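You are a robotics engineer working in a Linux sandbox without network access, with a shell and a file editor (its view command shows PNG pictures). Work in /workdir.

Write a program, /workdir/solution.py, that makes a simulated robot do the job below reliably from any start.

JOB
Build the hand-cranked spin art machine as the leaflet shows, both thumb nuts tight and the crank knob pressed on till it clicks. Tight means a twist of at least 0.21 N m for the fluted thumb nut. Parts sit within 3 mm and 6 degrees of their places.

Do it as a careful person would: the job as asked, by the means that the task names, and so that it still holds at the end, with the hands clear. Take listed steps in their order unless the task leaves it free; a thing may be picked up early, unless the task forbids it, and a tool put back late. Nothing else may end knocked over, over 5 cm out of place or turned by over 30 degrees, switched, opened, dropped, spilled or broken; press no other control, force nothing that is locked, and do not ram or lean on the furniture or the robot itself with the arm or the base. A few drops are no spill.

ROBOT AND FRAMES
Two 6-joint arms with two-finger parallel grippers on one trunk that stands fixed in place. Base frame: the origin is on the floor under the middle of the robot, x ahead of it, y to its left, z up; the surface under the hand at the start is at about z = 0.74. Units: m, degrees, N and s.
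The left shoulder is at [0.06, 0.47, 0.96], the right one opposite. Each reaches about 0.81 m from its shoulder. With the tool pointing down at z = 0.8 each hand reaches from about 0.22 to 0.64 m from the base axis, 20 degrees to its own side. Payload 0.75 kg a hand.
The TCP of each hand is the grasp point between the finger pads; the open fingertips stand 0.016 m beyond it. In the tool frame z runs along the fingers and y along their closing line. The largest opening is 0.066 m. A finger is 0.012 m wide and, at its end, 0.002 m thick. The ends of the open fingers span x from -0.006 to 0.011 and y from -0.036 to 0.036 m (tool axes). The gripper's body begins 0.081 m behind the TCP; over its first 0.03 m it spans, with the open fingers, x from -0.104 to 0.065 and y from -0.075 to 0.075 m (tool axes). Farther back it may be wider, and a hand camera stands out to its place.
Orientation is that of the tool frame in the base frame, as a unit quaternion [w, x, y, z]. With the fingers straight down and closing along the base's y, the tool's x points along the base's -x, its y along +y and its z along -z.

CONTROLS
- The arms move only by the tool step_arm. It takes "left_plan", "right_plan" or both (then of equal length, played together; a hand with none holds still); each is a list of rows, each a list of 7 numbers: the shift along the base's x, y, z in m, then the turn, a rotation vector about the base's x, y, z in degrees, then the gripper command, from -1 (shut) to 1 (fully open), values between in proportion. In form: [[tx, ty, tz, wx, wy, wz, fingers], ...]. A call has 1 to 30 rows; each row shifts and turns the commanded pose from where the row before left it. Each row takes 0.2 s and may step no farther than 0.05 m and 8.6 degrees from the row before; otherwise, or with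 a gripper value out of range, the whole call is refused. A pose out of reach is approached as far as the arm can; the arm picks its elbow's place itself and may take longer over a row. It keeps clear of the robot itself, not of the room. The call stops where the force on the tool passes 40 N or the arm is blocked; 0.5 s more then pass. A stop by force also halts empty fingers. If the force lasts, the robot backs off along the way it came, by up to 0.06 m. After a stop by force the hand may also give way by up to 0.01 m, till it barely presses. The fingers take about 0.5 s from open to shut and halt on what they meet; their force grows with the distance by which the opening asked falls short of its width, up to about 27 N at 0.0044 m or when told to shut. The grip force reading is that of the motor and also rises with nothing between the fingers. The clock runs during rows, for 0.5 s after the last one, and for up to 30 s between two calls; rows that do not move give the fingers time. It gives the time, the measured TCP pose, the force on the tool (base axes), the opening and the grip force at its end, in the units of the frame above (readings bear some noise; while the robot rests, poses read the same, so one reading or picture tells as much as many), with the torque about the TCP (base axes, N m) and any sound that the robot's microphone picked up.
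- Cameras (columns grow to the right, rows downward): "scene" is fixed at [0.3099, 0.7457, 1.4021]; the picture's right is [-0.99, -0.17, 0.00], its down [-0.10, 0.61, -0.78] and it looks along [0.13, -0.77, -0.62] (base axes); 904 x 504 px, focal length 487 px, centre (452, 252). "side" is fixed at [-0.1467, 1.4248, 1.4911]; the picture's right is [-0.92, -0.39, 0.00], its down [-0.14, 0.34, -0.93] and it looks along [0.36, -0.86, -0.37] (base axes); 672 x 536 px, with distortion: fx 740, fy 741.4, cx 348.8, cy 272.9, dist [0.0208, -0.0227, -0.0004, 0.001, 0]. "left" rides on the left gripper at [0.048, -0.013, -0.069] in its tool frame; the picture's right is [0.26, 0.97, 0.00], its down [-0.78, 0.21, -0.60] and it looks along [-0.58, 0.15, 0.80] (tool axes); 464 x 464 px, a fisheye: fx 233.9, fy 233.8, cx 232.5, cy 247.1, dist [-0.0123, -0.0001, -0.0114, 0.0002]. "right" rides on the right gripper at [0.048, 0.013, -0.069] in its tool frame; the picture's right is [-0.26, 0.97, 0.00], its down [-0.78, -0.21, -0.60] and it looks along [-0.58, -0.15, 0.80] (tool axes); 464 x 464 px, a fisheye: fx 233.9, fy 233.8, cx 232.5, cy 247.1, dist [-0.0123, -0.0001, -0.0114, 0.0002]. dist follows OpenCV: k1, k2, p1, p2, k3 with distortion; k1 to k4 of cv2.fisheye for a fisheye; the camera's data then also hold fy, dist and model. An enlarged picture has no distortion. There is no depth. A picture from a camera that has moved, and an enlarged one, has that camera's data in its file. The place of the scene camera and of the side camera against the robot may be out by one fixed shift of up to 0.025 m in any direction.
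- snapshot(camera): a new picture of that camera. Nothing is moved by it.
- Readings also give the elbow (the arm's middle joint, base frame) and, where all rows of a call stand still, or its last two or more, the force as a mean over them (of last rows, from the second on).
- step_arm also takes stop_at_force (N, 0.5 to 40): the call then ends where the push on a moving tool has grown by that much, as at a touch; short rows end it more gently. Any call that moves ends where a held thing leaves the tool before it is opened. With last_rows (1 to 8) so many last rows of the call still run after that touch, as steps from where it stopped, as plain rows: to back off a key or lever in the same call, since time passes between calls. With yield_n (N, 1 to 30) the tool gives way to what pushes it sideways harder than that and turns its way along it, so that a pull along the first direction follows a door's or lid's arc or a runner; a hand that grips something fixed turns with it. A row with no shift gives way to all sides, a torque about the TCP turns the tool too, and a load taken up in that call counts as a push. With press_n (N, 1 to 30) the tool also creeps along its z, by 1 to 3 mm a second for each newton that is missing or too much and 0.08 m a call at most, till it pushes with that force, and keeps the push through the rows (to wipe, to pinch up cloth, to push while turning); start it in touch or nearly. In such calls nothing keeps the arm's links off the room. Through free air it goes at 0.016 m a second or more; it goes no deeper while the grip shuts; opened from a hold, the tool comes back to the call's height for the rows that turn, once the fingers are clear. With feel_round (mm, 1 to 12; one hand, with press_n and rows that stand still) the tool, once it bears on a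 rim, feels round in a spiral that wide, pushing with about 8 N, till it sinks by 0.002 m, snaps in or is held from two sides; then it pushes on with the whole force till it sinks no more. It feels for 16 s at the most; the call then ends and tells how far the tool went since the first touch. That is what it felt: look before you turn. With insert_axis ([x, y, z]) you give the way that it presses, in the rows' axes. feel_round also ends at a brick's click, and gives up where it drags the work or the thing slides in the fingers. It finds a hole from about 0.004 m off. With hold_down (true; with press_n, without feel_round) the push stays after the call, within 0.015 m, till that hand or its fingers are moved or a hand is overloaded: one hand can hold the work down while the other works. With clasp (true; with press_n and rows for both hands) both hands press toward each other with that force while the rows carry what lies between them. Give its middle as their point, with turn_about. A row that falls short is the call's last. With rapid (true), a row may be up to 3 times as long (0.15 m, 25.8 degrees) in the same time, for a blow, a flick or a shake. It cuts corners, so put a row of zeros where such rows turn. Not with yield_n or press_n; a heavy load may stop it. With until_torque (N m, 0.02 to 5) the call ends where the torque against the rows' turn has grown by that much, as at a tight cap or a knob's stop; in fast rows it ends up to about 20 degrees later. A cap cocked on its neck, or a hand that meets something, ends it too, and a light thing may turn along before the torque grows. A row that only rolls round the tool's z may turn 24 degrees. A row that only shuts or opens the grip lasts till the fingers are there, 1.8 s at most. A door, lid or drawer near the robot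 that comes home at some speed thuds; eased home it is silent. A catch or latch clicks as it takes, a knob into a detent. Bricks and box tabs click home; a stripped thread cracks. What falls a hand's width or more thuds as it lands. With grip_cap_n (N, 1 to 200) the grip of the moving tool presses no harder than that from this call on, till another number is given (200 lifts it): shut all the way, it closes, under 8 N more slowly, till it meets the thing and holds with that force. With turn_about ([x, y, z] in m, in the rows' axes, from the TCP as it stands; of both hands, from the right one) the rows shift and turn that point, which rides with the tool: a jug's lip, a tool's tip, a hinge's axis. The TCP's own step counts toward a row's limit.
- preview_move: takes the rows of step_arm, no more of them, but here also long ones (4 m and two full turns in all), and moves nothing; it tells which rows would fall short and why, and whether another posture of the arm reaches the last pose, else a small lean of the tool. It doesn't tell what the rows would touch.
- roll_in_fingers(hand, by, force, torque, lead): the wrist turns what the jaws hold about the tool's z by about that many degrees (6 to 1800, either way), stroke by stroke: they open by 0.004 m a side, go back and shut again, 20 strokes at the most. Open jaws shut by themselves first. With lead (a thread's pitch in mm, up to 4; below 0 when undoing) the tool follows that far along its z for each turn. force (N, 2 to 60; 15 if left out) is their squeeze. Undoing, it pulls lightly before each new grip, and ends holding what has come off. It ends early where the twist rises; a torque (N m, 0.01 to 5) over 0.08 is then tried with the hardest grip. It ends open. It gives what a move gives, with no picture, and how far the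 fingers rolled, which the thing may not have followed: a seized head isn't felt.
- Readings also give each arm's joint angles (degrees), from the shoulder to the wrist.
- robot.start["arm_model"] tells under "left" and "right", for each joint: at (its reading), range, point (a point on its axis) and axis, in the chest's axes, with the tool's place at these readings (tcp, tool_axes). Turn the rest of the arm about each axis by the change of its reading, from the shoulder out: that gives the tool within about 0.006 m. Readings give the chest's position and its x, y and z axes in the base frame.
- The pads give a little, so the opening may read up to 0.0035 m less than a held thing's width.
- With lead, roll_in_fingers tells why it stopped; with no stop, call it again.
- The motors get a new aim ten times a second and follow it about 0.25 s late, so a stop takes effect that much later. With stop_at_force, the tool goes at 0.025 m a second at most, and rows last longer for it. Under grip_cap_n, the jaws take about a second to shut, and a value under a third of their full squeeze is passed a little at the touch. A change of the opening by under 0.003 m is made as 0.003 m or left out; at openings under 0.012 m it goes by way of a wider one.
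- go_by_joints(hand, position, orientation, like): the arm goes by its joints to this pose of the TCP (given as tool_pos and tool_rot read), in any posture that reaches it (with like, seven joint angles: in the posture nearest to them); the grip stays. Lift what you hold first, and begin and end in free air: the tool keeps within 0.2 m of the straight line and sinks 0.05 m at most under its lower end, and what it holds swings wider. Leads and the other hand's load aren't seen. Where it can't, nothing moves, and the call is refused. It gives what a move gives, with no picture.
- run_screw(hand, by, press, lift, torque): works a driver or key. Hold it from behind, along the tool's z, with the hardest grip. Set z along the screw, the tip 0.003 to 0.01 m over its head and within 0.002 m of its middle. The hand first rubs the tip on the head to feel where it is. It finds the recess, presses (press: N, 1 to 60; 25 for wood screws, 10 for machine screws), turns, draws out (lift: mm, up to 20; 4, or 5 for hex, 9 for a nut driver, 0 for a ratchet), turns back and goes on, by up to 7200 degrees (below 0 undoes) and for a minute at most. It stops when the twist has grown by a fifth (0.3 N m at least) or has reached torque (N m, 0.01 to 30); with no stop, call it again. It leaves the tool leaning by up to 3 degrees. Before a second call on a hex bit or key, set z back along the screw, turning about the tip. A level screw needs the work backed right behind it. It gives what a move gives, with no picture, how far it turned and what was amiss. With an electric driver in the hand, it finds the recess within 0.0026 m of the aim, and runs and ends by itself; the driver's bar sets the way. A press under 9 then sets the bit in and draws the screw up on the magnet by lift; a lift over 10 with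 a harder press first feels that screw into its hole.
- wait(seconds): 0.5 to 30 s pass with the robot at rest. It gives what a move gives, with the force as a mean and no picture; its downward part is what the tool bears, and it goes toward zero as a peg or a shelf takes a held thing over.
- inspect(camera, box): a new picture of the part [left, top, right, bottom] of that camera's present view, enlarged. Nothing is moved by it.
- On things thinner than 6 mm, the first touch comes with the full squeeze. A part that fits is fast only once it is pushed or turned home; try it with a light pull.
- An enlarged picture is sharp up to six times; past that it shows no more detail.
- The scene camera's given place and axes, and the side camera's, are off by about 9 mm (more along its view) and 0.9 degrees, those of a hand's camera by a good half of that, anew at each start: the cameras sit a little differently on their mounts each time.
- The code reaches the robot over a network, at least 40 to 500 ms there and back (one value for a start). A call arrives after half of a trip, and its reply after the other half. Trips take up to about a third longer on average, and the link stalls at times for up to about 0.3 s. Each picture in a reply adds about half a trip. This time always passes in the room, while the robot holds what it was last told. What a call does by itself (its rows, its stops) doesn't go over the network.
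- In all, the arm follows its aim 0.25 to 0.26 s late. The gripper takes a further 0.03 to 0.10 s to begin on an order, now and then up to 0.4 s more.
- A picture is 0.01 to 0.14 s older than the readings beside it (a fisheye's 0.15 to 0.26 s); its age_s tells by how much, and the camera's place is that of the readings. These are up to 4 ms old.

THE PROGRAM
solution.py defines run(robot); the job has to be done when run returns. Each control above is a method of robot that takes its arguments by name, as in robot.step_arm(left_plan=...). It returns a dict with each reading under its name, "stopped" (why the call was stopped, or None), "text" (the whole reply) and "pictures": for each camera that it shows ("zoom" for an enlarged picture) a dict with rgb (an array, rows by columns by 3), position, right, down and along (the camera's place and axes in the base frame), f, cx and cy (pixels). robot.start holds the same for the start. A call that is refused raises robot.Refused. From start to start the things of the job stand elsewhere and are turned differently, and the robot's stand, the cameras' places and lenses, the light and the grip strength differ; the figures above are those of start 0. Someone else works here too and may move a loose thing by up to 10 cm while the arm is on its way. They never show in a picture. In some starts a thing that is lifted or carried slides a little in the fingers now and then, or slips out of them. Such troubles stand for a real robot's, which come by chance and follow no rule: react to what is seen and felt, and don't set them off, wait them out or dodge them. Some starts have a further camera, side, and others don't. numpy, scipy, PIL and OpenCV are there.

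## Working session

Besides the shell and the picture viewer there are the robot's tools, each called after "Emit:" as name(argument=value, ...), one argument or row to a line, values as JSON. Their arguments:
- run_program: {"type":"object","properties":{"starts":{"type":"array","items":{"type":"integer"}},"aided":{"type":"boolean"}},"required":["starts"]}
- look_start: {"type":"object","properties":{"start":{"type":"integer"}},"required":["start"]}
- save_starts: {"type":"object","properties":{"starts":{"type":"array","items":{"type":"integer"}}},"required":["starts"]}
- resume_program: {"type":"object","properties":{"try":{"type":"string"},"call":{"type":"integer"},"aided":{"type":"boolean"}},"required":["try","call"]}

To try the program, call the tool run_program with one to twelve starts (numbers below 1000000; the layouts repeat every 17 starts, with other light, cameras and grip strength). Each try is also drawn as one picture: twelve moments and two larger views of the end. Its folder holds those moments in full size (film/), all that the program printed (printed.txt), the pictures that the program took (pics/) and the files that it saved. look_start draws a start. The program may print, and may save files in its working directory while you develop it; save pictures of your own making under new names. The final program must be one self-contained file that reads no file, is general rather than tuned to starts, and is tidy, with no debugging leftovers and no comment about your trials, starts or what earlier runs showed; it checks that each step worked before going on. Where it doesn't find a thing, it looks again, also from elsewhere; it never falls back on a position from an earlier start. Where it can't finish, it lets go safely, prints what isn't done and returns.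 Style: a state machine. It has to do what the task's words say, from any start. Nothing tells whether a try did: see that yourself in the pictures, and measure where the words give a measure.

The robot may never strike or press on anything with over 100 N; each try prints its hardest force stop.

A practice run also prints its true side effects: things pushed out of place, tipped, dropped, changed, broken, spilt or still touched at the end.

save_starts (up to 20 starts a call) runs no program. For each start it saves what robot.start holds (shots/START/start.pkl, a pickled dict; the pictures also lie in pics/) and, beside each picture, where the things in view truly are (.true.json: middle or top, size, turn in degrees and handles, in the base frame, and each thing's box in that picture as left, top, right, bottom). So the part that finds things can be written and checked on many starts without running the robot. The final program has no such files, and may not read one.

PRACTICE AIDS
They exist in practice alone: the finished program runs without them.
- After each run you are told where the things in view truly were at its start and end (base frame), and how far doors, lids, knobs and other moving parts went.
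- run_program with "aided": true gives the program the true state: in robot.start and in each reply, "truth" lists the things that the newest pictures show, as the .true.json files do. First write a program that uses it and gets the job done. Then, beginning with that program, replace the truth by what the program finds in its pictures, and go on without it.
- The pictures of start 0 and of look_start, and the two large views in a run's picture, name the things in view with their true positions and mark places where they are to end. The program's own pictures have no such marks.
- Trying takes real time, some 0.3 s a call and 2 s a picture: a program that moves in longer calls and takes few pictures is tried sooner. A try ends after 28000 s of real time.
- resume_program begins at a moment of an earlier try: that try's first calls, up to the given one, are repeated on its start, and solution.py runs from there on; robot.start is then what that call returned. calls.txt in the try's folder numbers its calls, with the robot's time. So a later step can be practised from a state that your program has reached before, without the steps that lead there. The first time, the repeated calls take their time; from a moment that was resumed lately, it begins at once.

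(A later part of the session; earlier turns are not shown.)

```bash
cd /workdir; sed -n 1,340p src/l_task.py
```

```text
from k_plan import *


# ---------------------------------------------------------------- the job

# A part, what it goes on, its seat there (mm), the heights over the seat at which it meets a guide (mm),
# and the angle after which it looks the same again if it is to lie in line with the base.
Step = collections.namedtuple("Step", "kind support seat entries period")
STEPS = (*(Step("bush", "base", (x, 0, BUSH_FOOT), (33,), 0) for x in (CRANK_X, MIDDLE_X, SPINDLE_X)),
         Step("crank gear", "base", (CRANK_X, 0, GEAR_FOOT), (25,), 90),
         Step("double gear", "base", (MIDDLE_X, 0, GEAR_FOOT), (25,), 0),
         Step("spindle gear", "base", (SPINDLE_X, 0, GEAR_FOOT), (25,), 90),
         *(Step("pillar", "base", (x, 0, PLATE_TOP), (59,), 0) for x in (STUD_X, -STUD_X)),
         Step("bridge", "base", (0, 0, BRIDGE_FOOT), (37, 21), 0),
         *(Step("nut", "base", (x, 0, BRIDGE_TOP), (10,), 0) for x in (STUD_X, -STUD_X)),
         Step("teal bottle", "base", (-STUD_X, HOLDER_Y, PLATE_TOP), (14.3,), 0),
         Step("pink bottle", "base", (-STUD_X, -HOLDER_Y, PLATE_TOP), (14.3,), 0),
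         Step("bowl", "bridge", (SPINDLE_X, 0, 8), (12,), 0),
         Step("cradle", "spindle gear", (0, 0, 57.3), (12.7,), 180),
         Step("canvas", "cradle", (0, 0, 17), (7,), 0),
         Step("ring", "bowl", (0, 0, RING_FOOT), (8.4,), 0),
         Step("crank arm", "crank gear", (0, 0, 41.5), (12.5,), 360),
         Step("knob", "crank arm", (CRANK_THROW, 0, 12), (15.8,), 0))
TURNS = {"bridge": (0,), "cradle": (0, 90, 180, 270), "canvas": (0, 180), "crank arm": (0, 90, 180, 270)}
TURNING = (("crank arm", "knob", "knob", 360), ("cradle", "canvas", "cradle", 180))
LANDMARKS = ("bridge", "bowl", "ring")
PATIENCE = 12
PITCH, FLUTE, ROLL_END, STROKES = 0.00125, 45, 154, 13
FULL_TWIST, LASTING_TWIST = 0.4, 0.3
HALF_TOOTH = 13


class Builder:
    """The state machine. Each state is a method that gives the next state, or None at the end."""

    def __init__(self, robot):
        self.robot, self.world = robot, World(robot)
        self.arm = self.move = self.attempt = self.trouble = None
        self.surveyed = False
        self.begin(0)

    def begin(self, done):
        self.done, self.tries, self.world.setbacks, self.world.shunned = done, collections.Counter(), 0, []
        self.scouted, self.tight, self.spin = False, False, 0.0

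    def run(self, state):
        while state:
            try:
                state = state()
            except (Setback, self.robot.Refused, np.linalg.LinAlgError) as setback:
                self.trouble, state = setback, self.recover

    @property
    def step(self):
        return STEPS[min(self.done, len(STEPS) - 1)]

    @property
    def support(self):
        return self.world.first(self.step.support)

    @property
    def clicked(self):
        return any(arm.clicked for arm in self.world.arms.values())

    def count(self, what):
        self.tries[what] += 1
        return self.tries[what]

    # -- getting about

    def travel(self, arm, goal):
        for other in self.world.arms.values():
            if other is not arm:
                self.park(other)
        self.fly(arm, goal)

    def fly(self, arm, goal):
        self.arm, arm.parked = arm, False
        arm.take_aim()
        arm.glide(Space(self.world).route(arm, goal))

    def park(self, arm):
        if not arm.parked:
            self.fly(arm, pose(tool_rotation(0), (0.25, 0.42 * SIDES[arm.side], 1.03)))
            arm.parked = True

    def rise(self, height=HOVER, pace=0.012):
        self.arm.line(within_reach(self.arm, raised(self.arm.hand, height)), pace, free=False)

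    def view(self, arm, point, distance, heading=0, lean=0):
        """Brings the arm's camera to look at a point. Tells whether it can get there."""
        goal = viewpoint(Space(self.world), arm, point, distance, heading, lean)
        if goal is not None:
            arm.asked = OPEN
            self.travel(arm, goal)
            arm.rest()
        return goal is not None

    def nearer_arm(self, point):
        return self.world.arms["left" if point[1] > 0 else "right"]

    # -- finding things

    def calibrate(self):
        """Each arm learns its errors from its own fingers and from the base."""
        world = self.world
        for side, arm in world.arms.items():
            for x, y in ((0.43, 0.1), (0.43, -0.1), (0.35, 0.25), (0.5, 0.0), (0.35, -0.25)):
                if self.view(arm, (x, y * SIDES[side], TABLE_Z), 0.33, -15 * SIDES[side]) and arm.calibrate_mount() \
                        and (world.base in world.look(arm) if world.base else world.find_base(arm)):
                    break
            else:
                raise Setback("the base is not to be seen")
            for heading, lean, distance in ((-60, 15, 0.3), (15, 25, 0.27)):
                if self.view(arm, world.base.middle + (0, 0.05 * SIDES[side], 0), distance, heading * SIDES[side], lean):
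                    world.observe(arm, [arm.picture(), arm.close_up(world.base.points)], [world.base])
        return self.survey

    def vantages(self, wander=0.0):
        grid = np.array([(x, side * y, 0) for side in (-1, 1) for x, y in ((-0.1, 0.12), (0.15, 0.12), (0.15, 0.42), (-0.1, 0.42))])
        random = np.random.default_rng(self.count("vantages"))
        return [(self.world.base.pose[:3, 3] + offset + wander * random.uniform(-1, 1, 3) * (0.07, 0.12, 0),
                 wander * random.uniform(-70, 70)) for offset in grid]

    def scan(self, point, heading, distance, kinds):
        world, arm = self.world, self.nearer_arm(point)
        if self.view(arm, point, distance, heading):
            world.look(arm)
            if not world.leaflet:
                world.find_leaflet(arm)
            world.discover(arm, kinds or world.missing())

    def survey(self):
        for point, heading in self.vantages():
            self.scan(point, heading, 0.3, KIT)
        for point, heading in self.vantages(1.0):
            if self.world.missing():
                self.scan(point, heading, 0.25, None)
        self.surveyed = True
        return self.choose

    def search(self):
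        """Looks for the part that is due, first round where it was, and from new places each time."""
        world, kind = self.world, self.step.kind
        if self.count("search") > PATIENCE or self.tries["in vain"] > 4:
            self.trouble = f"the {kind} is not to be found"
            return self.give_up
        if self.tries["search"] > 1:
            world.fallen.add(kind)
        if self.tries["in vain"]:
            world.distrust()
        places = self.vantages(1.0)
        for lost in [thing for thing in world.things if thing.kind == kind and thing.doubted][-1:]:
            places.sort(key=lambda place: np.linalg.norm(place[0] - lost.middle))
            places = [(lost.middle, heading) for _, heading in places[:2]] + places
        known = len(world.loose(kind))
        for point, heading in places:
            if len(world.loose(kind)) <= known:
                self.scan(point, heading, 0.24, None)
        self.tries["in vain"] += not world.loose(kind)
        return self.choose

    def scout(self):
        """Looks at the square that the next part goes on."""
        gear = self.support
        top = apply(gear.pose, (0, 0, self.step.seat[2] / 1e3))
        for arm in sorted(self.world.arms.values(), key=lambda arm: -top[1] * SIDES[arm.side]):
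            for heading in (-30, 15):
                if self.view(arm, top, 0.16, heading * SIDES[arm.side], 10):
                    self.world.observe(arm, [arm.picture()], self.landmarks())
                    self.scouted = self.world.find_square(arm, gear)
                    if self.scouted:
                        return self.choose
        raise Setback(f"the square on the {gear.kind} is not to be seen")

    def landmarks(self):
        return [self.world.base] + [thing for thing in self.world.certain if thing.seat is not None and thing.kind not in SQUARES
                                    and thing.kind in (*LANDMARKS, self.step.support)]

    # -- choosing

    def seats(self, part):
        """The poses in which the part is in its place, and what it costs that they are out of line with the base."""
        step, support = self.step, self.support
        place = apply(support.pose, np.array(step.seat) / 1e3)
        angles = yaw(support.pose) + support.square + np.array(TURNS.get(step.kind, ANY_WAY), float)
        askew = np.abs(wrapped(angles - yaw(self.world.base.pose), step.period or 360)) * bool(step.period)
        return np.array([pose(rot_z(angle - part.square), place) for angle in angles]), np.minimum(askew / 15, 1) + askew / 90

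    def best_move(self):
        parts, seat = self.world.loose(self.step.kind), apply(self.support.pose, np.array(self.step.seat) / 1e3)
        parts = [part for part in parts if np.linalg.norm((part.middle - seat)[:2]) < 0.04] or parts
        move = cheapest_move(clearing(self.world) if self.step.kind == "teal bottle" else ())
        if move is NO_MOVE:
            move = plan(self.world, parts, *self.seats(parts[0]), self.step.entries[0] / 1e3 + 0.015)
        return move

    def choose(self):
        if self.done == len(STEPS):
            return self.straighten
        kind = self.step.kind
        lost = kind in self.world.fallen and kind in self.world.missing()
        if not self.world.loose(kind) or lost and not self.tries["search"]:
            return self.search
        if self.step.support in SQUARES and not self.scouted:
            return self.scout
        self.move = self.best_move()
        part = self.world.loose(kind)[0]
        if kind == "bridge" and self.move.cost > 7 and self.count("tow") <= 2 and self.push(part, towing(self.world, part)):
            return self.choose
        if self.move is NO_MOVE and self.count("shove") % 3 and self.push(part, shoving(self.world, part)):
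            return self.choose
        if self.move is NO_MOVE:
            for part in self.world.loose(kind):
                part.doubted = True
            raise Setback(f"the {kind} can't be taken")
        return self.approach

    # -- fetching

    def hover(self, arm, part, grasp):
        """Goes over a part and looks whether it is still there."""
        self.travel(arm, within_reach(arm, backed(part.pose @ grasp, HOVER)))
        arm.rest()
        self.world.look(arm)
        there = self.world.confirm(arm, part, self.round_pad(part, grasp))
        if not there:
            self.world.fallen |= {part.kind} if self.count("gone") > 1 else set()
            self.world.discover(arm, self.world.missing())
        return there

    @staticmethod
    def round_pad(part, grasp):
        points = part.points
        return points[np.linalg.norm(points - apply(part.pose @ grasp, PAD), axis=1) < 0.065]

    def approach(self):
        move = self.move
        arm, part = move.arm, move.part
        arm.asked, self.attempt = opening_for(move.grasp.width), part.pose @ move.grasp.taken
        if not self.hover(arm, part, move.grasp.taken):
            return self.choose
        if part.kind in SQUARES and tilt(part.pose) < 20:
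            self.world.find_square(arm, part)
        self.move = self.best_move() if self.world.loose(self.step.kind) else NO_MOVE
        if self.move.part is not part or self.move.arm is not arm:
            return self.choose if self.count("rethink") < PATIENCE else self.give_up
        off = difference(backed(part.pose @ self.move.grasp.taken, HOVER), arm.hand)
        arm.asked = opening_for(self.move.grasp.width)
        if np.linalg.norm(off[:2]) > 0.012 or np.linalg.norm(off[3:]) > 0.15:
            if not self.hover(arm, part, self.move.grasp.taken):
                return self.choose
        return self.take

    def reach_down(self, arm, part, grasp):
        """Lowers the fingers to a pose on the part, with a last look on the way."""
        arm.home_in(within_reach(arm, backed(part.pose @ grasp, HOVER)), PAD, 0.003, tries=2)
        arm.line(backed(part.pose @ grasp, 0.012), 0.015)
        arm.rest()
        view = arm.picture()
        if part.seat is not None:
            self.world.observe(arm, [view], self.landmarks())
        elif not self.world.confirm(arm, part, self.round_pad(part, grasp)):
            raise Setback(f"the {part.kind} is not where it was")
        goal = part.pose @ grasp
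        arm.line(backed(goal, 0.004), 0.006)
        arm.home_in(backed(goal, 0.004), PAD, 0.0012, 0.03, 3)
        arm.line(goal, 0.004, free=False)
        arm.home_in(goal, PAD, 0.0015, 0.03, 1, free=False)

    def take(self):
        arm, part, grasp = self.arm, self.move.part, self.move.grasp
        self.attempt = part.pose @ grasp.taken
        self.reach_down(arm, part, grasp.taken)
        arm.grip(0)
        if not self.grips():
            self.world.belief.reset(part, on_table(part))
            raise Setback(f"the fingers missed the {part.kind}")
        self.world.things.remove(part)
        arm.held, arm.grasp = part, grasp.held
        if part.points[:, 2].min() < TABLE_Z + 0.004 and not part.propped:
            part.home = part.pose
        part.propped = False
        if part.kind == "nut" and self.depth_on_guide() and tilt(part.pose) < 5:
            return self.tighten
        self.lift()
        arm.rest()
        self.look_at_hold()
        self.attempt = None
        return self.carry

    def depth_on_guide(self):
        """How far down the held part is on the guide that leads to its seat."""
        arm = self.arm
        off = difference(arm.hand @ inv(arm.grasp), self.seats(arm.held)[0][0])
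        return max(self.step.entries[0] / 1e3 - off[2], 0) * (np.linalg.norm(off[:2]) < 0.005)

    def lift(self):
        self.rise(0.015 + self.depth_on_guide(), 0.008)

    def grips(self):
        return -0.006 < self.arm.opening - self.move.grasp.width < 0.003

    def look_at_hold(self, *also):
        arm = self.arm
        if not self.grips():
            raise Setback(f"the {arm.held.kind} has slipped")
        arm.own_things()
        views = [arm.picture(), arm.close_up(np.vstack([self.round_pad(arm.held, arm.grasp), *also]))]
        self.world.check_hold(arm, views)
        return views

    def push(self, part, way):
        """Slides a part over the table with the shut fingers. Tells whether there was a way to try."""
        if not way:
            return False
        (arm, touch, slide), before = way, part.pose
        arm.asked = 0.02
        if self.hover(arm, part, touch) and np.linalg.norm(difference(part.pose, before)[3:]) < 0.4:
            arm.grip(0)
            self.reach_down(arm, part, touch)
            part.pose = shift(*slide) @ part.pose
            self.world.belief.reset(part, spread([8, 8, 0.3], [0.3, 0.3, 4]))
            with contextlib.suppress(Stopped):
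                arm.line(part.pose @ touch, 0.005, free=False, stop_at_force=28)
            arm.line(shift(*-0.004 * unit(slide)) @ arm.hand, free=False)
            self.rise()
            arm.asked = OPEN
            self.hover(arm, part, touch)
        return True

    # -- placing

    @property
    def goal(self):
        move = self.move
        return self.seats(move.part)[0][move.seat] @ pose(rot_z(self.spin)) if move.spot is None else move.spot

    def hand_over_goal(self, height):
        return raised(self.goal, height) @ self.arm.grasp
```

```bash
cd /workdir; sed -n 340,667p src/l_task.py
```

```text
        return raised(self.goal, height) @ self.arm.grasp

    def carry(self):
        self.spin, height = 0.0, self.step.entries[0] / 1e3 if self.move.spot is None else 0.0
        self.travel(self.arm, within_reach(self.arm, self.hand_over_goal(height + 0.012)))
        return self.insert if self.move.spot is None else self.set_down

    @property
    def offset(self):
        """The twist that takes the held part from its goal to where it is."""
        return difference(self.arm.hand @ inv(self.arm.grasp), self.goal)

    def sink(self, height, pace=0.005, free=False):
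        """Lowers the part in one go till its foot is so high over its goal."""
        self.arm.line(self.hand_over_goal(height), pace, free=free)

    def feed(self, height, sway=0.0015, twist=0.0, patience=9, clear=np.inf, stride=0.002):
        """Lowers the part in small steps, so that it presses lightly at most. Where it is held up, it is worked
        sideways and to and fro. Above the height `clear` it touches nothing. Tells whether it got down."""
        arm, bias, stalls, lowest = self.arm, np.zeros(2), 0, self.offset[2]
        lever = np.clip(arm.held.shape.radius, 0.04, 0.16)
        while self.offset[2] > height + 0.001 and stalls < patience:
            level = max(self.offset[2] - stride, height) - 0.0005 * min(stalls, 4)
            search = max(stalls - 2, 0)
            aside = bias + sway * min(search / 2, 1.5) * np.array([np.cos(2.4 * search), np.sin(2.4 * search)])
            turn = np.radians(twist) * min(stalls, 4) / 4 * (-1) ** stalls
            arm.nudge(twisted(self.goal, np.r_[aside, level, 0, 0, turn]) @ arm.grasp, inv(arm.grasp)[:3, 3], lever,
                      free=level > clear)
            stalls = stalls + 1 if self.offset[2] > lowest - 0.0008 else 0
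            lowest = min(lowest, self.offset[2]) if stalls == 0 else lowest
            bias = np.clip(bias - 0.6 * self.offset[:2], -0.002, 0.002) if stalls in (1, 2) else bias * 0.7
        return self.offset[2] <= height + 0.001

    def set_down(self):
        self.arm.rest()
        self.look_at_hold()
        self.sink(0.005)
        self.feed(0.0, 0.0, patience=2, clear=0.002)
        return self.topple if self.move.topples else self.release

    def topple(self):
        """Lets a tilted part fall on its feet, and draws the fingers out from under it."""
        arm, part = self.arm, self.arm.held
        self.hand_over()
        arm.grip(OPEN)
        arm.line(within_reach(arm, arm.hand @ shift(z=-0.05 - 0.4 * min(part.shape.radius, 0.1))), 0.01, free=False)
        self.rise()
        part.doubted = True
        self.world.fallen.add(part.kind)
        return self.choose

    def line_up(self, entry):
        """Looks at the part and its seat, and brings the part's mouth right over its guide."""
        arm, world = self.arm, self.world
        arm.rest()
        guide = apply(self.goal, np.outer((0, entry), UP))
        views = self.look_at_hold(guide)
        if arm.held.score < GOOD_FIT and self.count("unclear") <= 2:
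            raise Setback(f"it is unclear how the {arm.held.kind} is held")
        world.observe(arm, views, self.landmarks())
        for height in (entry + 0.008, entry + 0.004):
            if self.offset[2] > height + 0.0015:
                self.sink(height, 0.004, free=True)
        self.centre(min(self.offset[2], entry + 0.004), free=True)
        if np.linalg.norm(self.offset[:2]) > 0.004:
            self.tries["retry"] += 1
            raise Setback(f"the {arm.held.kind} can't be brought over its seat")

    def centre(self, height, free=False):
        arm = self.arm
        arm.home_in(self.hand_over_goal(height), inv(arm.grasp)[:3, 3], 0.0009, np.clip(arm.held.shape.radius, 0.04, 0.16), 3,
                    free=free)

    def ease(self):
        """Frees a part that is held up on its guide: lifts it a little, sets it straight and turns a gear's teeth on."""
        height = self.offset[2] + 0.003
        self.sink(height)
        self.arm.rest()
        self.look_at_hold()
        if "gear" in self.step.kind:
            self.spin += np.sign(self.arm.rolled) * HALF_TOOTH / self.count("spin") ** 0.5
        self.sink(height)
        self.centre(height)

    def insert(self):
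        step = self.step
        for arm in self.world.arms.values():
            arm.clicked = False
        for entry in [entry / 1e3 for entry in step.entries]:
            self.line_up(entry)
            if step.kind == "nut":
                for patience in (3, 7):
                    if self.offset[2] > entry - 0.001:
                        self.feed(entry - 0.003, patience=patience, clear=entry)
                return self.tighten
            if not self.feed(max(entry - 0.006, 0.0), twist=4 * (step.kind in TURNS), clear=entry):
                raise Setback(f"the {step.kind} does not go on")
        low = 0.003 if step.kind == "knob" else 0.001
        for attempt in range(3):
            if attempt:
                self.ease()
            self.feed(low, 0.0005, 4 * ("gear" in step.kind), patience=4, stride=0.002 if step.kind == "knob" else 0.004)
            if self.offset[2] < low + 0.0025:
                return self.release
        raise Setback(f"the {step.kind} does not go home")

    def hand_over(self):
        """The held part is taken to stay where it is."""
        arm = self.arm
        arm.own_things()
        self.world.add(arm.held, on_table(arm.held))
        arm.held = None

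    def let_go(self):
        self.arm.grip(opening_for(self.move.grasp.width))
        self.arm.line(within_reach(self.arm, backed(self.arm.hand, HOVER)), 0.012, free=False)

    def release(self):
        arm, part, goal = self.arm, self.arm.held, self.goal
        self.hand_over()
        self.let_go()
        if self.move.spot is not None:
            part.pose = goal
            self.hover(arm, part, self.move.grasp.held)
            return self.choose
        return self.press if part.kind == "knob" else self.check

    def tighten(self):
        """Screws the nut down stroke by stroke, briskly while it is high, till it takes the full twist."""
        arm, height, turned = self.arm, self.offset[2], 0.0
        start = shift(*(self.goal[:3, 3] - apply(arm.hand, ON_AXIS))[:2]) @ arm.hand
        self.hand_over()
        for _ in range(STROKES):
            before = arm.rolled
            brisk = height - (turned + ROLL_END - before) / 360 * PITCH > 0.0006
            try:
                arm.roll(ROLL_END - before, 23.9 if brisk else 8, until_torque=0.2)
            except Stopped:
                self.tight = self.grips() and self.twist_home()
            turned += arm.rolled - before
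            if self.tight or not self.grips():
                break
            arm.grip(opening_for(self.move.grasp.width))
            arm.take_aim()
            arm.roll(-FLUTE * ((arm.rolled + ROLL_END + 8) // FLUTE), 23.9)
            lower = arm.joints_for(raised(start, -min(turned / 360 * PITCH, height)))
            arm.home_in(arm.hand_at(np.r_[lower[:5], arm.q[5]]), PAD, 0.001, tries=2, free=False)
            arm.grip(0)
        self.let_go()
        return self.check

    def twist_home(self):
        """Turns on a little at a time. Tells whether the nut has taken the full twist."""
        arm = self.arm
        for _ in range(14):
            arm.roll(1.2, 2)
            if arm.twist > FULL_TWIST:
                arm.rest(1.0)
                if arm.twist > LASTING_TWIST:
                    return True
        return False

    def press(self):
        """Pushes the knob down with the shut fingers, harder and harder till it clicks."""
        knob = self.move.part
        arm, touch = pressing(self.world, knob)
        arm.asked = OPEN
        self.travel(arm, within_reach(arm, raised(knob.pose @ touch, 0.03)))
        arm.rest()
        found, aside = self.measure(), np.zeros(2)
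        if found.score < GOOD_FIT or np.linalg.norm(difference(found.pose, self.goal)[:2]) > 0.004:
            return self.check
        top = pose(knob.pose[:3, :3], found.pose[:3, 3]) @ touch
        arm.grip(0)
        for height in (0.008, 0.003):
            arm.line(raised(top, height), 0.005)
        arm.home_in(raised(top, 0.003), (0, 0, TIP), 0.001, 0.03, 3)
        with contextlib.suppress(Stopped):
            for depth in np.arange(0.003, 0.06, 0.003):
                aside += 0.7 * arm.miss(top, (0, 0, TIP))[:2]
                arm.follow([arm.joints_for(shift(*aside, -depth) @ top)], free=False)
                if self.clicked or arm.force[2] > 36:
                    break
        self.rise(0.004, 0.002)
        self.rise(0.03)
        arm.grip(OPEN)
        return self.check

    def measure(self):
        """The part as one look finds it near its seat."""
        arm, world, part = self.arm, self.world, self.move.part
        part.pose = self.goal
        views = [arm.picture(), arm.close_up(self.round_pad(part, self.move.grasp.held))]
        world.observe(arm, views, self.landmarks())
        others, tries = [thing for thing in world.scene(arm) if thing is not part], []
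        for height in np.arange(0, self.step.entries[0] / 1e3, 0.006):
            tries.append(Thing(part.kind, raised(self.goal, height)))
            tries[-1].score = fit_alone(views, arm.camera, tries[-1], others, spread([1, 1, 3], [2, 2, 10]), 5).overall
            if tries[-1].score > GOOD_FIT + 0.15:
                break
        return max(tries, key=lambda thing: thing.score)

    def in_seat(self, found):
        off = difference(found.pose, self.goal)
        return found.score > GOOD_FIT and np.linalg.norm(off[:2]) < 0.003 and tilt(found.pose) < 4 \
            and abs(off[2]) < (0.003 if self.tight else 0.002)

    def check(self):
        """Looks whether the part is in its seat, if need be from other sides. If it isn't, it counts as loose again."""
        arm, world, part = self.arm, self.world, self.move.part
        arm.rest()
        world.settle()
        last_known, looks = part.pose, [self.measure()]
        for heading in (-45, 0):
            if not self.in_seat(looks[-1]) and self.view(arm, part.middle, 0.17 + part.shape.radius, heading * SIDES[arm.side], 25):
                looks.append(self.measure())
        if part.kind == "knob" and self.in_seat(looks[-1]) and not self.clicked:
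            self.trouble = "the knob does not click"
            return self.press if self.count("press") < 3 else self.give_up
        if not (self.in_seat(looks[-1]) or part.kind == "knob" and self.clicked) or part.kind == "nut" and not self.tight:
            found = max(looks, key=lambda thing: thing.score)
            part.doubted = found.score < GOOD_FIT
            part.pose = last_known if part.doubted else found.pose
            world.fallen.add(part.kind)
            world.belief.tie(part, world.base, spread([1, 1, 1.5], [1, 1, 5]))
            raise Setback(f"the {part.kind} is not in its seat")
        part.pose = pose(rot_z(yaw(looks[-1].pose)), (*looks[-1].pose[:2, 3], self.goal[2, 3]))
        part.seat, part.doubted = inv(world.base.pose) @ part.pose, False
        world.settle()
        self.begin(self.done + 1)
        return self.choose

    def straighten(self):
        """The press on the knob may have turned the works. Brings the crank, then the cradle, in line with the base."""
        world = self.world
        for wheel, rider, handle, period in TURNING:
            wheel, rider, handle = map(world.first, (wheel, rider, handle))
            arm = self.nearer_arm(wheel.middle - (0, 0.03, 0))
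            for heading in (-30, 10):
                if self.view(arm, rider.middle, 0.2, heading * SIDES[arm.side], 5):
                    world.observe(arm, [arm.picture()], [world.base, *map(world.first, LANDMARKS)])
                    if world.find_turn(arm, wheel, rider, range(-90, 90, 10)):
                        break
            askew = wrapped(yaw(wheel.pose) - yaw(world.base.pose), period)
            if abs(askew) > 3.5 and self.count(wheel.kind) <= 3:
                self.turn(handle, -askew, wheel.pose[:3, 3], (wheel, rider))
                return self.straighten
        return self.finish

    def turn(self, handle, degrees, axis, riders):
        """Grips a seated part and swings it about an upright axis."""
        move = cheapest_move(Planner(self.world, handle, [swung(handle.pose, degrees, axis)]).direct())
        if move is not NO_MOVE:
            arm, opening = move.arm, opening_for(move.grasp.width)
            arm.asked = opening
            self.travel(arm, within_reach(arm, raised(handle.pose @ move.grasp.held, HOVER)))
            arm.rest()
            self.world.observe(arm, [arm.picture()], [self.world.base, *map(self.world.first, LANDMARKS)])
            self.reach_down(arm, handle, move.grasp.held)
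            arm.grip(0)
            start = arm.hand
            arm.glide([swung(start, angle, axis) for angle in np.linspace(0, degrees, 12)], 0.004, free=False)
            arm.home_in(swung(start, degrees, axis), PAD, 0.001, tries=2, free=False)
            for thing in riders:
                thing.pose = swung(thing.pose, degrees, axis)
                thing.seat = inv(self.world.base.pose) @ thing.pose
            arm.grip(opening)
            self.rise()

    # -- ends

    def recover(self):
        """Gets the hand free after a setback. A held part is tried again, and now and then taken anew."""
        arm, world = self.arm, self.world
        world.setbacks += 1
        if world.setbacks > PATIENCE:
            return self.give_up
        if self.attempt is not None:
            world.shunned, self.attempt = [*world.shunned, self.attempt], None
        if arm and arm.held and self.grips():
            self.lift()
            if self.count("retry") < 3 and arm.held.score > GOOD_FIT:
                return self.carry
            self.tries["retry"] = 0
            return self.put_back
        over_seat = arm and arm.held and self.move.spot is None and np.linalg.norm(self.offset[:2]) < 0.06
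        if arm and arm.held:
            arm.held.doubted = True
            world.fallen.add(arm.held.kind)
            self.hand_over()
        if arm:
            arm.grip(max(arm.asked, opening_for(arm.opening)))
            self.rise()
        return self.check if over_seat else self.choose if self.surveyed else self.calibrate

    def put_back(self):
        if self.move.part.home is not None:
            self.move = self.move._replace(spot=self.move.part.home, topples=False)
        return self.carry

    def give_up(self):
        """Tells what is not done, and sets down what is held."""
        left = [step.kind for step in STEPS[self.done:]] or ["lining up the crank and the cradle"]
        print(f"Not done: {', '.join(left)} ({self.trouble})")
        arm = self.arm
        with contextlib.suppress(Setback, self.robot.Refused):
            if arm and arm.held and arm.held.home is not None:
                self.lift()
                self.put_back()
                self.carry()
                self.set_down()
        with contextlib.suppress(Setback, self.robot.Refused):
            if arm:
                if arm.held:
                    self.hand_over()
                arm.grip(max(arm.asked, opening_for(arm.opening)))
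                self.rise()
        return self.finish

    def finish(self):
        for arm in 2 * list(self.world.arms.values()):
            with contextlib.suppress(Setback, self.robot.Refused):
                self.park(arm)


def run(robot):
    builder = Builder(robot)
    builder.run(builder.calibrate)
```

```bash
cd /workdir; cat src/k_plan.py
```

```text
from j_space import *


# ---------------------------------------------------------------- choosing grasps and places

ON_AXIS = np.array([-Arm.FINGER_FRAME[0, 3], 0, PAD[2]])
LINE_OF_SIGHT = unit([-0.048, 0, 0.081])
ANY_WAY, LENGTHWISE = range(0, 360, 15), (0, 180)
LEANS = (0, 4, 8, 14, 20, 24, 28, 31, 35, 40, 45, 55, 65, 75, 90, 105, 120)
HOVER, ASLANT = 0.05, 20
TIGHT, AWKWARD = 6.0, 10.0
# Where a part may be held (mm): x and the height of the finger tips, its width there, the headings, a cost.
HOLDS = {"bush": [(0, 1.5, 19.9, ANY_WAY, 0)],
         "pillar": [(0, 22, 18, ANY_WAY, 0)],
         "crank gear": [(0, 13, 21.7, ANY_WAY, 0)],
         "double gear": [(0, 19.5, 21.8, ANY_WAY, 0)],
         "spindle gear": [(0, 19.5, 21.9, ANY_WAY, 0)],
         "bridge": [(-3, 1.5, 45.2, LENGTHWISE, 0), (SPINDLE_X, 9.8, 28, ANY_WAY, 1.0)],
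         "nut": [(0, 5, 30, ANY_WAY, 0)],
         "teal bottle": [(0, 65, 18.8, ANY_WAY, 0)],
         "pink bottle": [(0, 65, 18.8, ANY_WAY, 0)],
         "bowl": [(0, 7.7, 36.4, ANY_WAY, 0)],
         "cradle": [(0, 9, 57.4, LENGTHWISE, 0)],
         "canvas": [(0, 4, 49.6, LENGTHWISE, 0)],
         "ring": [(76.85, 5, 19.7, ANY_WAY, 0)],
         "crank arm": [(0, 3, 27.7, (-30, -15, 0, 15, 30, 150, 165, 180, 195, 210), 0), (CRANK_THROW, 12, 7.9, ANY_WAY, 2.0)],
         "knob": [(0, 6, 21.6, ANY_WAY, 0)]}
# Further lines across a part that does not stand upright (mm): their middle, their axis, the width along them.
SPARE_HOLDS = {"bush": [((0, 0, 4), 2, 8)],
               "pillar": [((0, 0, 20.5), 2, 41)],
               "crank gear": [((46, 0, 4), 2, 8)],
               "double gear": [((0, 0, 2), 1, 38.5), ((41, 0, 13), 2, 8)],
               "spindle gear": [((0, 0, 42), 1, 15.9)],
               "bridge": [((-3, 0, 4), 1, 45.2)],
               "nut": [((0, 0, 12), 1, 30), ((0, 0, 9.9), 2, 19.8)],
               "teal bottle": [((0, 0, 40), 1, 29.8)],
               "pink bottle": [((0, 0, 40), 1, 29.8)],
               "bowl": [((80.1, 0, 40), 0, 3.6)],
               "cradle": [((0, 0, 17), 1, 57.4), *(((0, y, 15), 2, 4) for y in (-24, 24))],
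               "canvas": [((0, y, 8), 2, 16) for y in (-12, 12)],
               "ring": [((76.85, 0, 8.5), 0, 19.7), ((81, 0, 8), 2, 16)],
               "crank arm": [((0, 0, 7), 1, 27.7), ((24, 0, 4.85), 2, 9.7)],
               "knob": [((0, 0, KNOB_TOP / 2), 2, KNOB_TOP), ((0, 0, 27), 1, 24.6)]}
Grasps = collections.namedtuple("Grasps", "taken held width cost spare")


def opening_for(width):
    return np.minimum(width + 0.014, OPEN)


def some(grasps, chosen):
    return Grasps(*(column[chosen] for column in grasps))


def plain_grasps(kind):
    """Hand poses in a part's frame. A flat-sided part can be taken aslant, and then lines up with the pads."""
    for x, height, width, headings, cost in HOLDS[kind]:
        points, tips = hand_points(opening_for(width / 1e3))
        for lean in sorted({*LEANS, *(-lean for lean in LEANS)}):
            slant = np.radians(abs(lean))
            pad = ON_AXIS if kind == "nut" else PAD
            up = height / 1e3 + 0.004 * np.cos(slant) + 0.005 * np.sin(slant)
            for k, heading in enumerate(headings):
                middle = rot_z(heading) @ (0, x / 1e3, up) if kind == "ring" else np.array([x / 1e3, 0, up])
                grasp = pose(tool_rotation(heading, lean), middle) @ shift(*-pad)
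                if k == 0 or kind in OBLONG:
                    free = SHAPES[kind].distance(apply(grasp, points[~tips])).min() > 0.003
                price = cost + min(abs(lean) / 60, 1) ** 2 + min(abs(lean) / 38, 1.3) ** 4 * (kind != "knob")
                if kind == "bridge":
                    price += abs(x * np.sin(np.radians(heading))) / 30
                for cant in (0, -4, 4, -8, 8)[:free * (5 if kind in ("cradle", "canvas") else 1)]:
                    taken = pose(rot([np.radians(cant), 0, 0]), middle + abs(cant) * 2e-4 * UP) @ shift(*-middle) @ grasp
                    yield taken, grasp, width / 1e3, price + abs(cant) / 4, False


def spare_grasps(kind):
    """Hand poses all round the spare lines."""
    for middle, axis, width in SPARE_HOLDS[kind]:
        points = np.vstack([hand_points(opening)[0] for opening in (opening_for(width / 1e3), width / 1e3 + 0.004)])
        axial = axis == 2 and middle[:2] == (0, 0)
        for side, angle in itertools.product((-1, 1), np.radians(np.arange(0, 360, 7.5))):
            closing = side * np.eye(3)[axis]
            along = rot(angle * closing) @ np.eye(3)[axis - 1]
            grasp = pose(np.array([np.cross(closing, along), closing, along]).T, np.array(middle) / 1e3) @ shift(*-PAD)
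            if SHAPES[kind].distance(apply(grasp, points)).min() > 0.0005:
                for heading in (0,) if axial or kind in OBLONG else ANY_WAY:
                    yield *[pose(rot_z(heading)) @ grasp] * 2, width / 1e3, 1.0 if axial else 3.0, True


@functools.lru_cache(None)
def grasps_of(kind, aslant):
    found = [*plain_grasps(kind), *(spare_grasps(kind) if aslant else ())]
    return Grasps(*(np.array(column) for column in zip(*found)))


def backed(hand, distance):
    """A pose from which the open fingers get to this one without touching what they are to take."""
    return shift(*distance * unit(UP - hand[2, 1] * hand[:3, 1])) @ hand


def unfit(kind, grasps):
    """What speaks against seating a part with each grasp: a nut turns best upright, and a knob seen end on hides its mouth."""
    lean = np.degrees(np.arccos(np.clip(-grasps.held[:, 2, 2], -1, 1)))
    if kind == "nut":
        return np.where((lean < 9) & ~grasps.spare, lean / 2, np.inf)
    return np.where(grasps.spare, np.inf, 0) + 2.0 * (kind == "knob") * (grasps.held[:, 2, :3] @ LINE_OF_SIGHT < -0.94)


def strain(arm, hands, reach=MAX_REACH):
    """A cost for each hand pose: infinite where the arm can't take it, large where it is awkward."""
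    q, out = arm.joints_for(hands), arm.reach(hands)
    length = np.linalg.norm(out, axis=1)
    possible = ((q > JOINT_LOW) & (q < JOINT_HIGH)).all(1) & (length < reach) \
        & (np.linalg.norm(out[:, :2], axis=1) > 0.14) & (hands[:, 2, 2] < -0.4)
    cost = 1 + hands[:, 2, 2] + 0.3 * np.clip((length - 0.565) / 0.03, 0, 2) ** 3 + 0.1 * (q[:, 5] / 120) ** 2 \
        + 0.3 * (q[:, 3] / 60) ** 2
    return np.where(possible, cost, np.inf)


def rate(space, arm, places, grasps, widths, rise, reach=MAX_REACH):
    """The cost of each grasp at each place of the part, where the hand must also be able to rise."""
    hands = (np.array(places)[:, None] @ grasps).reshape(-1, 4, 4)
    widths = np.tile(widths, len(places))
    cost = strain(arm, hands, reach) + strain(arm, raised(hands, rise), FULL_REACH)
    for width in np.unique(widths):
        rows = np.flatnonzero(np.isfinite(cost) & (widths == width))
        _, first, same = np.unique(np.rint(hands[rows, :3].reshape(-1, 12) * 2e3), axis=0, return_index=True, return_inverse=True)
        if len(rows):
            cost[rows] += space.crowding(hands[rows[first]], opening_for(width))[same.ravel()]
    return cost.reshape(len(places), len(grasps))


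# One arm takes a part with one grasp and brings it to one of its seats, or else to a spot on the table,
# where it may be left to topple.
Move = collections.namedtuple("Move", "cost arm part grasp seat spot topples", defaults=[False])
NO_MOVE = Move(np.inf, *[None] * 5)


def cheapest_move(moves):
    return min([NO_MOVE, *moves], key=lambda move: move.cost)


class Planner:
    """Finds the cheapest move of a part toward its seats, over which it must be able to rise so far."""

    DETOUR = 2.0

    def __init__(self, world, part, seats=(), seat_costs=0.0, rise=HOVER, ignored=None):
        grasps = grasps_of(part.kind, tilt(part.pose) > ASLANT)
        whim = 0.3 * min(world.setbacks, 6) * np.random.default_rng(world.setbacks).random(len(grasps.cost))
        for hand in world.shunned:
            apart = (part.pose @ grasps.taken - hand)[:, :3] * (1, 1, 1, 20)
            whim += 4 * (np.linalg.norm(apart, axis=(1, 2)) < 0.7)
        self.world, self.part, self.grasps = world, part, grasps._replace(cost=grasps.cost + whim)
        self.space, self.arms = Space(world, part, ignored), list(world.arms.values())
        self.puts = {arm: 1.5 * rate(self.space, arm, seats, grasps.held, grasps.width, rise) + unfit(part.kind, grasps)
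                     + np.reshape(seat_costs, (-1, 1)) for arm in self.arms if len(seats)}

    def taking(self, arm, places, extra, count):
        """For places where the part rests alike: the cost of each grasp on top of its extra, for so many cheap ones."""
        _, across, along = (places[0] @ self.grasps.held)[:, 2, :3].T
        price = np.where(along < -0.4, self.grasps.cost + extra + 5 * np.clip(np.abs(across) / 0.1 - 2.5, 0, 1), np.inf)
        chosen, cost = cheapest(price + 2 * along, count), np.full((len(places), len(price)), np.inf)
        grasps = some(self.grasps, chosen)
        cost[:, chosen] = rate(self.space, arm, places, grasps.taken, grasps.width, HOVER, FULL_REACH) + price[chosen]
        return cost

    def picks(self):
        costs = {}
        for arm in self.arms:
            turn = np.abs(arm.joints_for(raised(self.part.pose @ self.grasps.taken, HOVER)) - arm.q).max(1)
            costs[arm] = self.taking(arm, [self.part.pose], np.minimum(turn / 100, 0.4), len(turn))[0]
        return {arm: cost for arm, cost in costs.items() if np.isfinite(cost).any()}

    @property
    def trouble(self):
        """The cost of the easiest grasp."""
        return min([np.inf, *(cost.min() for cost in self.picks.values())])

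    def direct(self):
        for arm, cost in self.picks.items():
            total = cost + self.puts[arm]
            seat, g = np.unravel_index(np.argmin(total), total.shape)
            yield Move(total[seat, g], arm, self.part, some(self.grasps, g), seat, None)

    def best(self):
        moves = list(self.direct())
        if self.picks and cheapest_move(moves).cost > min(puts.min() for puts in self.puts.values()) + self.DETOUR + 0.5:
            for spots in self.spots():
                onward = np.min([self.taking(arm, spots, self.puts[arm].min(0), 150).min(1) for arm in self.arms], 0)
                moves += self.detours(spots, onward)
        return cheapest_move(moves)

    def aside(self, point, distance):
        """The cheapest move that takes the part well away from a point, to where it is easily had."""
        moves = []
        for spots in self.spots(point, distance) if self.picks else ():
            moves += self.detours(spots, np.min([self.taking(arm, spots, 0, 50).min(1) for arm in self.arms], 0))
        return cheapest_move(moves)

    def detours(self, spots, onward):
        """For each arm the best move to one of the spots, with the cost of the way onward from there."""
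        for arm, cost in self.picks.items() if np.isfinite(onward).any() else ():
            far = np.linalg.norm(spots[:, :2, 3] - shoulder(arm.side)[:2], axis=1)
            grasps = some(self.grasps, cheapest(cost))
            for count in (80, 500):
                near = cheapest(onward + 5 * np.maximum(far - 0.5, 0), count)
                total = cost[cheapest(cost)] + rate(self.space, arm, spots[near], grasps.held, grasps.width, HOVER) + onward[near, None]
                if total.min() < cost.min() + onward.min() + 3:
                    break
            spot, g = np.unravel_index(np.argmin(total), total.shape)
            yield Move(total[spot, g] + self.DETOUR, arm, self.part, some(grasps, g), None, spots[near][spot])

    def turning_over(self):
        """Moves that hold the part over the table as near to upright as the hand can lean, and let it topple."""
        shape, spots = self.part.shape, next(self.spots(room=1.8), np.zeros((0, 4, 4)))
        back = -self.grasps.held[:, :3, 2]
        slant = np.degrees(np.arccos(np.clip(back[:, 2], -1, 1)))
        for arm, cost in self.picks.items() if len(spots) else ():
            near = spots[np.argsort(np.linalg.norm(spots[:, :2, 3] - shoulder(arm.side)[:2], axis=1))[:len(spots) // 2 + 1:12], :3, 3]
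            order = np.argsort(cost + slant / 6)[:np.isfinite(cost).sum()]
            _, distinct = np.unique(np.rint(self.grasps.held[order, 2] * (50, 50, 50, 500)), axis=0, return_index=True)
            for g, lean in itertools.product(order[np.sort(distinct)][:16], (40, 50, 58, 65)):
                left = max(slant[g] - lean, 0)
                R = rot(np.radians(left) * unit(np.cross(back[g], UP)))
                rest = pose(R, -R @ shape.centre * (1, 1, 0) - (shape.points @ R[2]).min() * UP)
                places = [pose(rot_z(angle), spot) @ rest for spot in near for angle in range(0, 360, 30)]
                total = cost[g] + rate(self.space, arm, places, self.grasps.held[[g]], self.grasps.width[[g]], HOVER)[:, 0]
                if left < min(tilt(self.part.pose) - 30, 110):
                    yield Move(total.min() + left / 10 + max(left - 78, 0) + 2 * self.DETOUR, arm, self.part, some(self.grasps, g),
                               None, places[np.argmin(total)], left > 0)

    def spots(self, shunned=UP, distance=0.0, room=1.0):
        """Poses of the part on the table, clear of all else and near to both arms: upright, then lying as it does."""
        part, base = self.part, self.world.base.pose[:2, 3]
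        grid = np.mgrid[-0.17:0.26:0.03, -0.6:0.61:0.03].reshape(2, -1).T + base
        grid = grid[np.linalg.norm(grid - shunned[:2], axis=1) > distance]
        outline = part.shape.points[::len(part.shape.points) // 150 + 1]
        outline = outline * np.where(np.arange(len(outline)) % 2, 1, room)[:, None]
        lying = pose(part.pose[:3, :3], (0, 0, -(part.shape.points @ part.pose[2, :3]).min()))
        for rest, count in ((np.eye(4), 400 if part.kind in OBLONG else 200), (lying, 1000))[:2 if tilt(lying) > 20 else 1]:
            spots = np.array([pose(rot_z(angle), (*place, TABLE_Z)) @ rest for place in grid
                              for angle in (ANY_WAY if count > 200 else range(0, 360, 90))])
            shadows = shift(z=TABLE_Z + 0.023) @ np.diag([1, 1, 0, 1]) @ spots
            nearest = (spots[:, 0, :3] @ outline.T).min(1) + spots[:, 0, 3]
            spots = spots[(self.space.intrusion(shadows, outline, WIDE).max(1) < 0) & (nearest > max(base[0] - 0.2, 0.22))]
            far = np.max([np.linalg.norm(spots[:, :2, 3] - shoulder(side)[:2], axis=1) for side in SIDES], 0)
            if len(spots):
                yield spots[np.argsort(far + np.random.default_rng(len(spots)).uniform(0, 0.15, len(spots)))[:count]]


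def cheapest(costs, count=100):
    return np.isfinite(costs) & (costs <= np.sort(costs)[:count][-1])


def plan(world, parts, seats, seat_costs, rise):
    """The best next move toward seating one of the parts. That may be to take a neighbour out of the way."""
    planners = [Planner(world, part, seats, seat_costs, rise) for part in parts]
    best = cheapest_move(planner.best() for planner in planners)
    for planner in planners if best.cost > AWKWARD else ():
        best = cheapest_move([best, *planner.turning_over()]) if tilt(planner.part.pose) > ASLANT else best
    for part in parts if best.cost > TIGHT else ():
        for other in world.certain:
            gap = np.linalg.norm(other.middle - part.middle) - other.shape.radius - part.shape.radius
            if other is not part and other.kind in KIT and other.seat is None and gap < 0.08:
                cost = Planner(world, part, seats, seat_costs, rise, other).best().cost
                if cost + Planner.DETOUR < best.cost:
                    mover = Planner(world, other)
                    for room, fine in ((0.15, 0), (gap + part.shape.radius + 0.04, 2)):
                        aside = mover.aside(part.middle, room + other.shape.radius)
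                        best = cheapest_move([best, aside._replace(cost=aside.cost + cost + fine)])
    if best is NO_MOVE:
        return cheapest_move(planner.aside(planner.part.middle, 0.05) for planner in planners)
    return best


def clearing(world):
    """A move that takes a loose part out of a corner which the bowl and the bottles are about to make."""
    later = copy.copy(world)
    later.things = world.things + [Thing(kind, world.base.pose @ shift(*np.array(at) / 1e3)) for kind, at in (
        ("teal bottle", (-STUD_X, HOLDER_Y, PLATE_TOP)), ("pink bottle", (-STUD_X, -HOLDER_Y, PLATE_TOP)),
        ("bowl", (SPINDLE_X, 0, BRIDGE_TOP)), ("ring", (SPINDLE_X, 0, BRIDGE_TOP + RING_FOOT)))]
    tower = later.things[-1].middle
    for kind in ("knob", "crank arm", "canvas", "cradle"):
        for part in world.loose(kind):
            if np.linalg.norm((part.middle - tower)[:2]) < 0.25:
                now = Planner(world, part)
                if Planner(later, part).trouble > max(now.trouble + 1, 2.5):
                    yield now.aside(tower, 0.25)


def touching(world, space, places, rise=0.0, lean_cost=0.0):
    """The cost, the arm and the hand's pose in a frame, with the shut finger tips at its origin in each of its places."""
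    touches = np.array([pose(tool_rotation(heading, lean), rise * np.sin(np.radians(abs(lean))) * UP) @ shift(-PAD[0], 0, -TIP)
                        for heading in ANY_WAY for lean in range(-32, 33, 4)])
    offers = [(rate(space, arm, places, touches, np.full(len(touches), -0.014), HOVER).sum(0) + lean_cost * (1 + touches[:, 2, 2]), arm)
              for arm in world.arms.values()]
    costs, arm = min(offers, key=lambda offer: offer[0].min())
    return costs.min(), arm, touches[np.argmin(costs)]


def towing(world, bridge):
    """For a bridge out of reach: an arm, a pose with the shut fingers in the crank's hole, and the shift to make."""
    space = Space(world, bridge)
    outline = bridge.shape.points * (1, 1, 0) + 0.007 * UP
    pulls = np.arange(0.01, 0.15, 0.01)
    free = space.intrusion(np.array([bridge.pose @ shift(x=pull) for pull in pulls]), outline[outline[:, 0] > 0.17], FAIR).max(1) < 0
    pull = pulls[np.logical_and.accumulate(free)].max(initial=0.03)
    hole = shift(CRANK_X / 1e3, 0, 0.0025)
    cost, arm, hook = touching(world, space, [bridge.pose @ hole, bridge.pose @ shift(x=pull) @ hole], 0.0035)
    return (arm, hole @ hook, pull * bridge.pose[:3, 0]) if np.isfinite(cost) else None


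def shoving(world, part):
    """For a part that can't be gripped: an arm, a pose of the shut fingers behind it, and a shift into the open."""
    planner, whole, points = Planner(world, part), Space(world), part.points[::len(part.points) // 200 + 1]
    near = [thing for thing in world.certain
            if thing is not part and np.linalg.norm(thing.middle - part.middle) < thing.shape.radius + part.shape.radius + 0.13]

    def gap(slide):
        return min([0.002, *(thing.shape.distance(apply(inv(thing.pose), points + slide)).min() for thing in near)])
    slides, least = [], gap(0) - 0.002
    for angle in ANY_WAY:
        steps = np.outer(np.arange(0.01, 0.125, 0.01), rot_z(angle)[:, 0])
        slides += list(itertools.takewhile(lambda slide: gap(slide) > least, steps))[2::3]
    if not slides:
        return None
    ends = [shift(*slide) @ part.pose for slide in slides]
    costs = np.min([planner.taking(arm, ends, 0, 80).min(1) for arm in planner.arms], 0) + 10 * np.linalg.norm(slides, axis=1)
    offers = [(np.inf, None)]
    for k in np.argsort(costs)[:min(np.isfinite(costs).sum(), 20)]:
        way = unit(slides[k])
        tips = part.middle + np.outer(np.arange(-part.shape.radius - 0.02, part.shape.radius, 0.004), way)
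        tips[:, 2] += whole.intrusion(np.eye(4)[None], tips, FAIR)[0] - 0.002
        walls = np.min([part.shape.distance(apply(inv(part.pose), tips + ahead * way + 0.003 * UP))
                        for ahead in np.arange(0.01, 0.017, 0.002)], 0) < 0
        for tip in tips[walls][:2]:
            cost, arm, touch = touching(world, planner.space, [shift(*tip + share * slides[k]) for share in (0, 0.5, 1.1)], 0.004, 10)
            hand = shift(*tip) @ touch
            cost += costs[k] + whole.crowding(hand[None], 0.0)[0] / 3
            offers.append((cost, (arm, inv(part.pose) @ hand, slides[k] + 0.008 * way)))
    return min(offers, key=lambda offer: offer[0])[1]


def pressing(world, knob):
    """An arm and a pose in the knob's frame in which its shut finger tips stand on the knob."""
    top = shift(z=KNOB_TOP / 1e3)
    cost, arm, touch = touching(world, Space(world, knob), [knob.pose @ top], 0.005, 20)
    if np.isinf(cost):
        raise Setback("the knob can't be reached")
    return arm, top @ touch


def viewpoint(space, arm, point, distance, heading, lean=0):
    """The free hand pose nearest to this heading and lean from which the camera looks at the point."""
    ways = np.mgrid[-90:91:15, 0:51:5].reshape(2, -1).T
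    behind = unit([-0.08, 0, 1]) * distance + arm.mount[:3, 3]
    hands = np.array([pose(tool_rotation(heading + turn, slant), point) @ shift(*-behind) for turn, slant in ways])
    cost = np.isinf(strain(arm, hands) + space.crowding(hands, OPEN)) * 1e9 + (ways[:, 0] / 2) ** 2 + (ways[:, 1] - lean) ** 2
    return hands[np.argmin(cost)] if cost.min() < 1e9 else None
```

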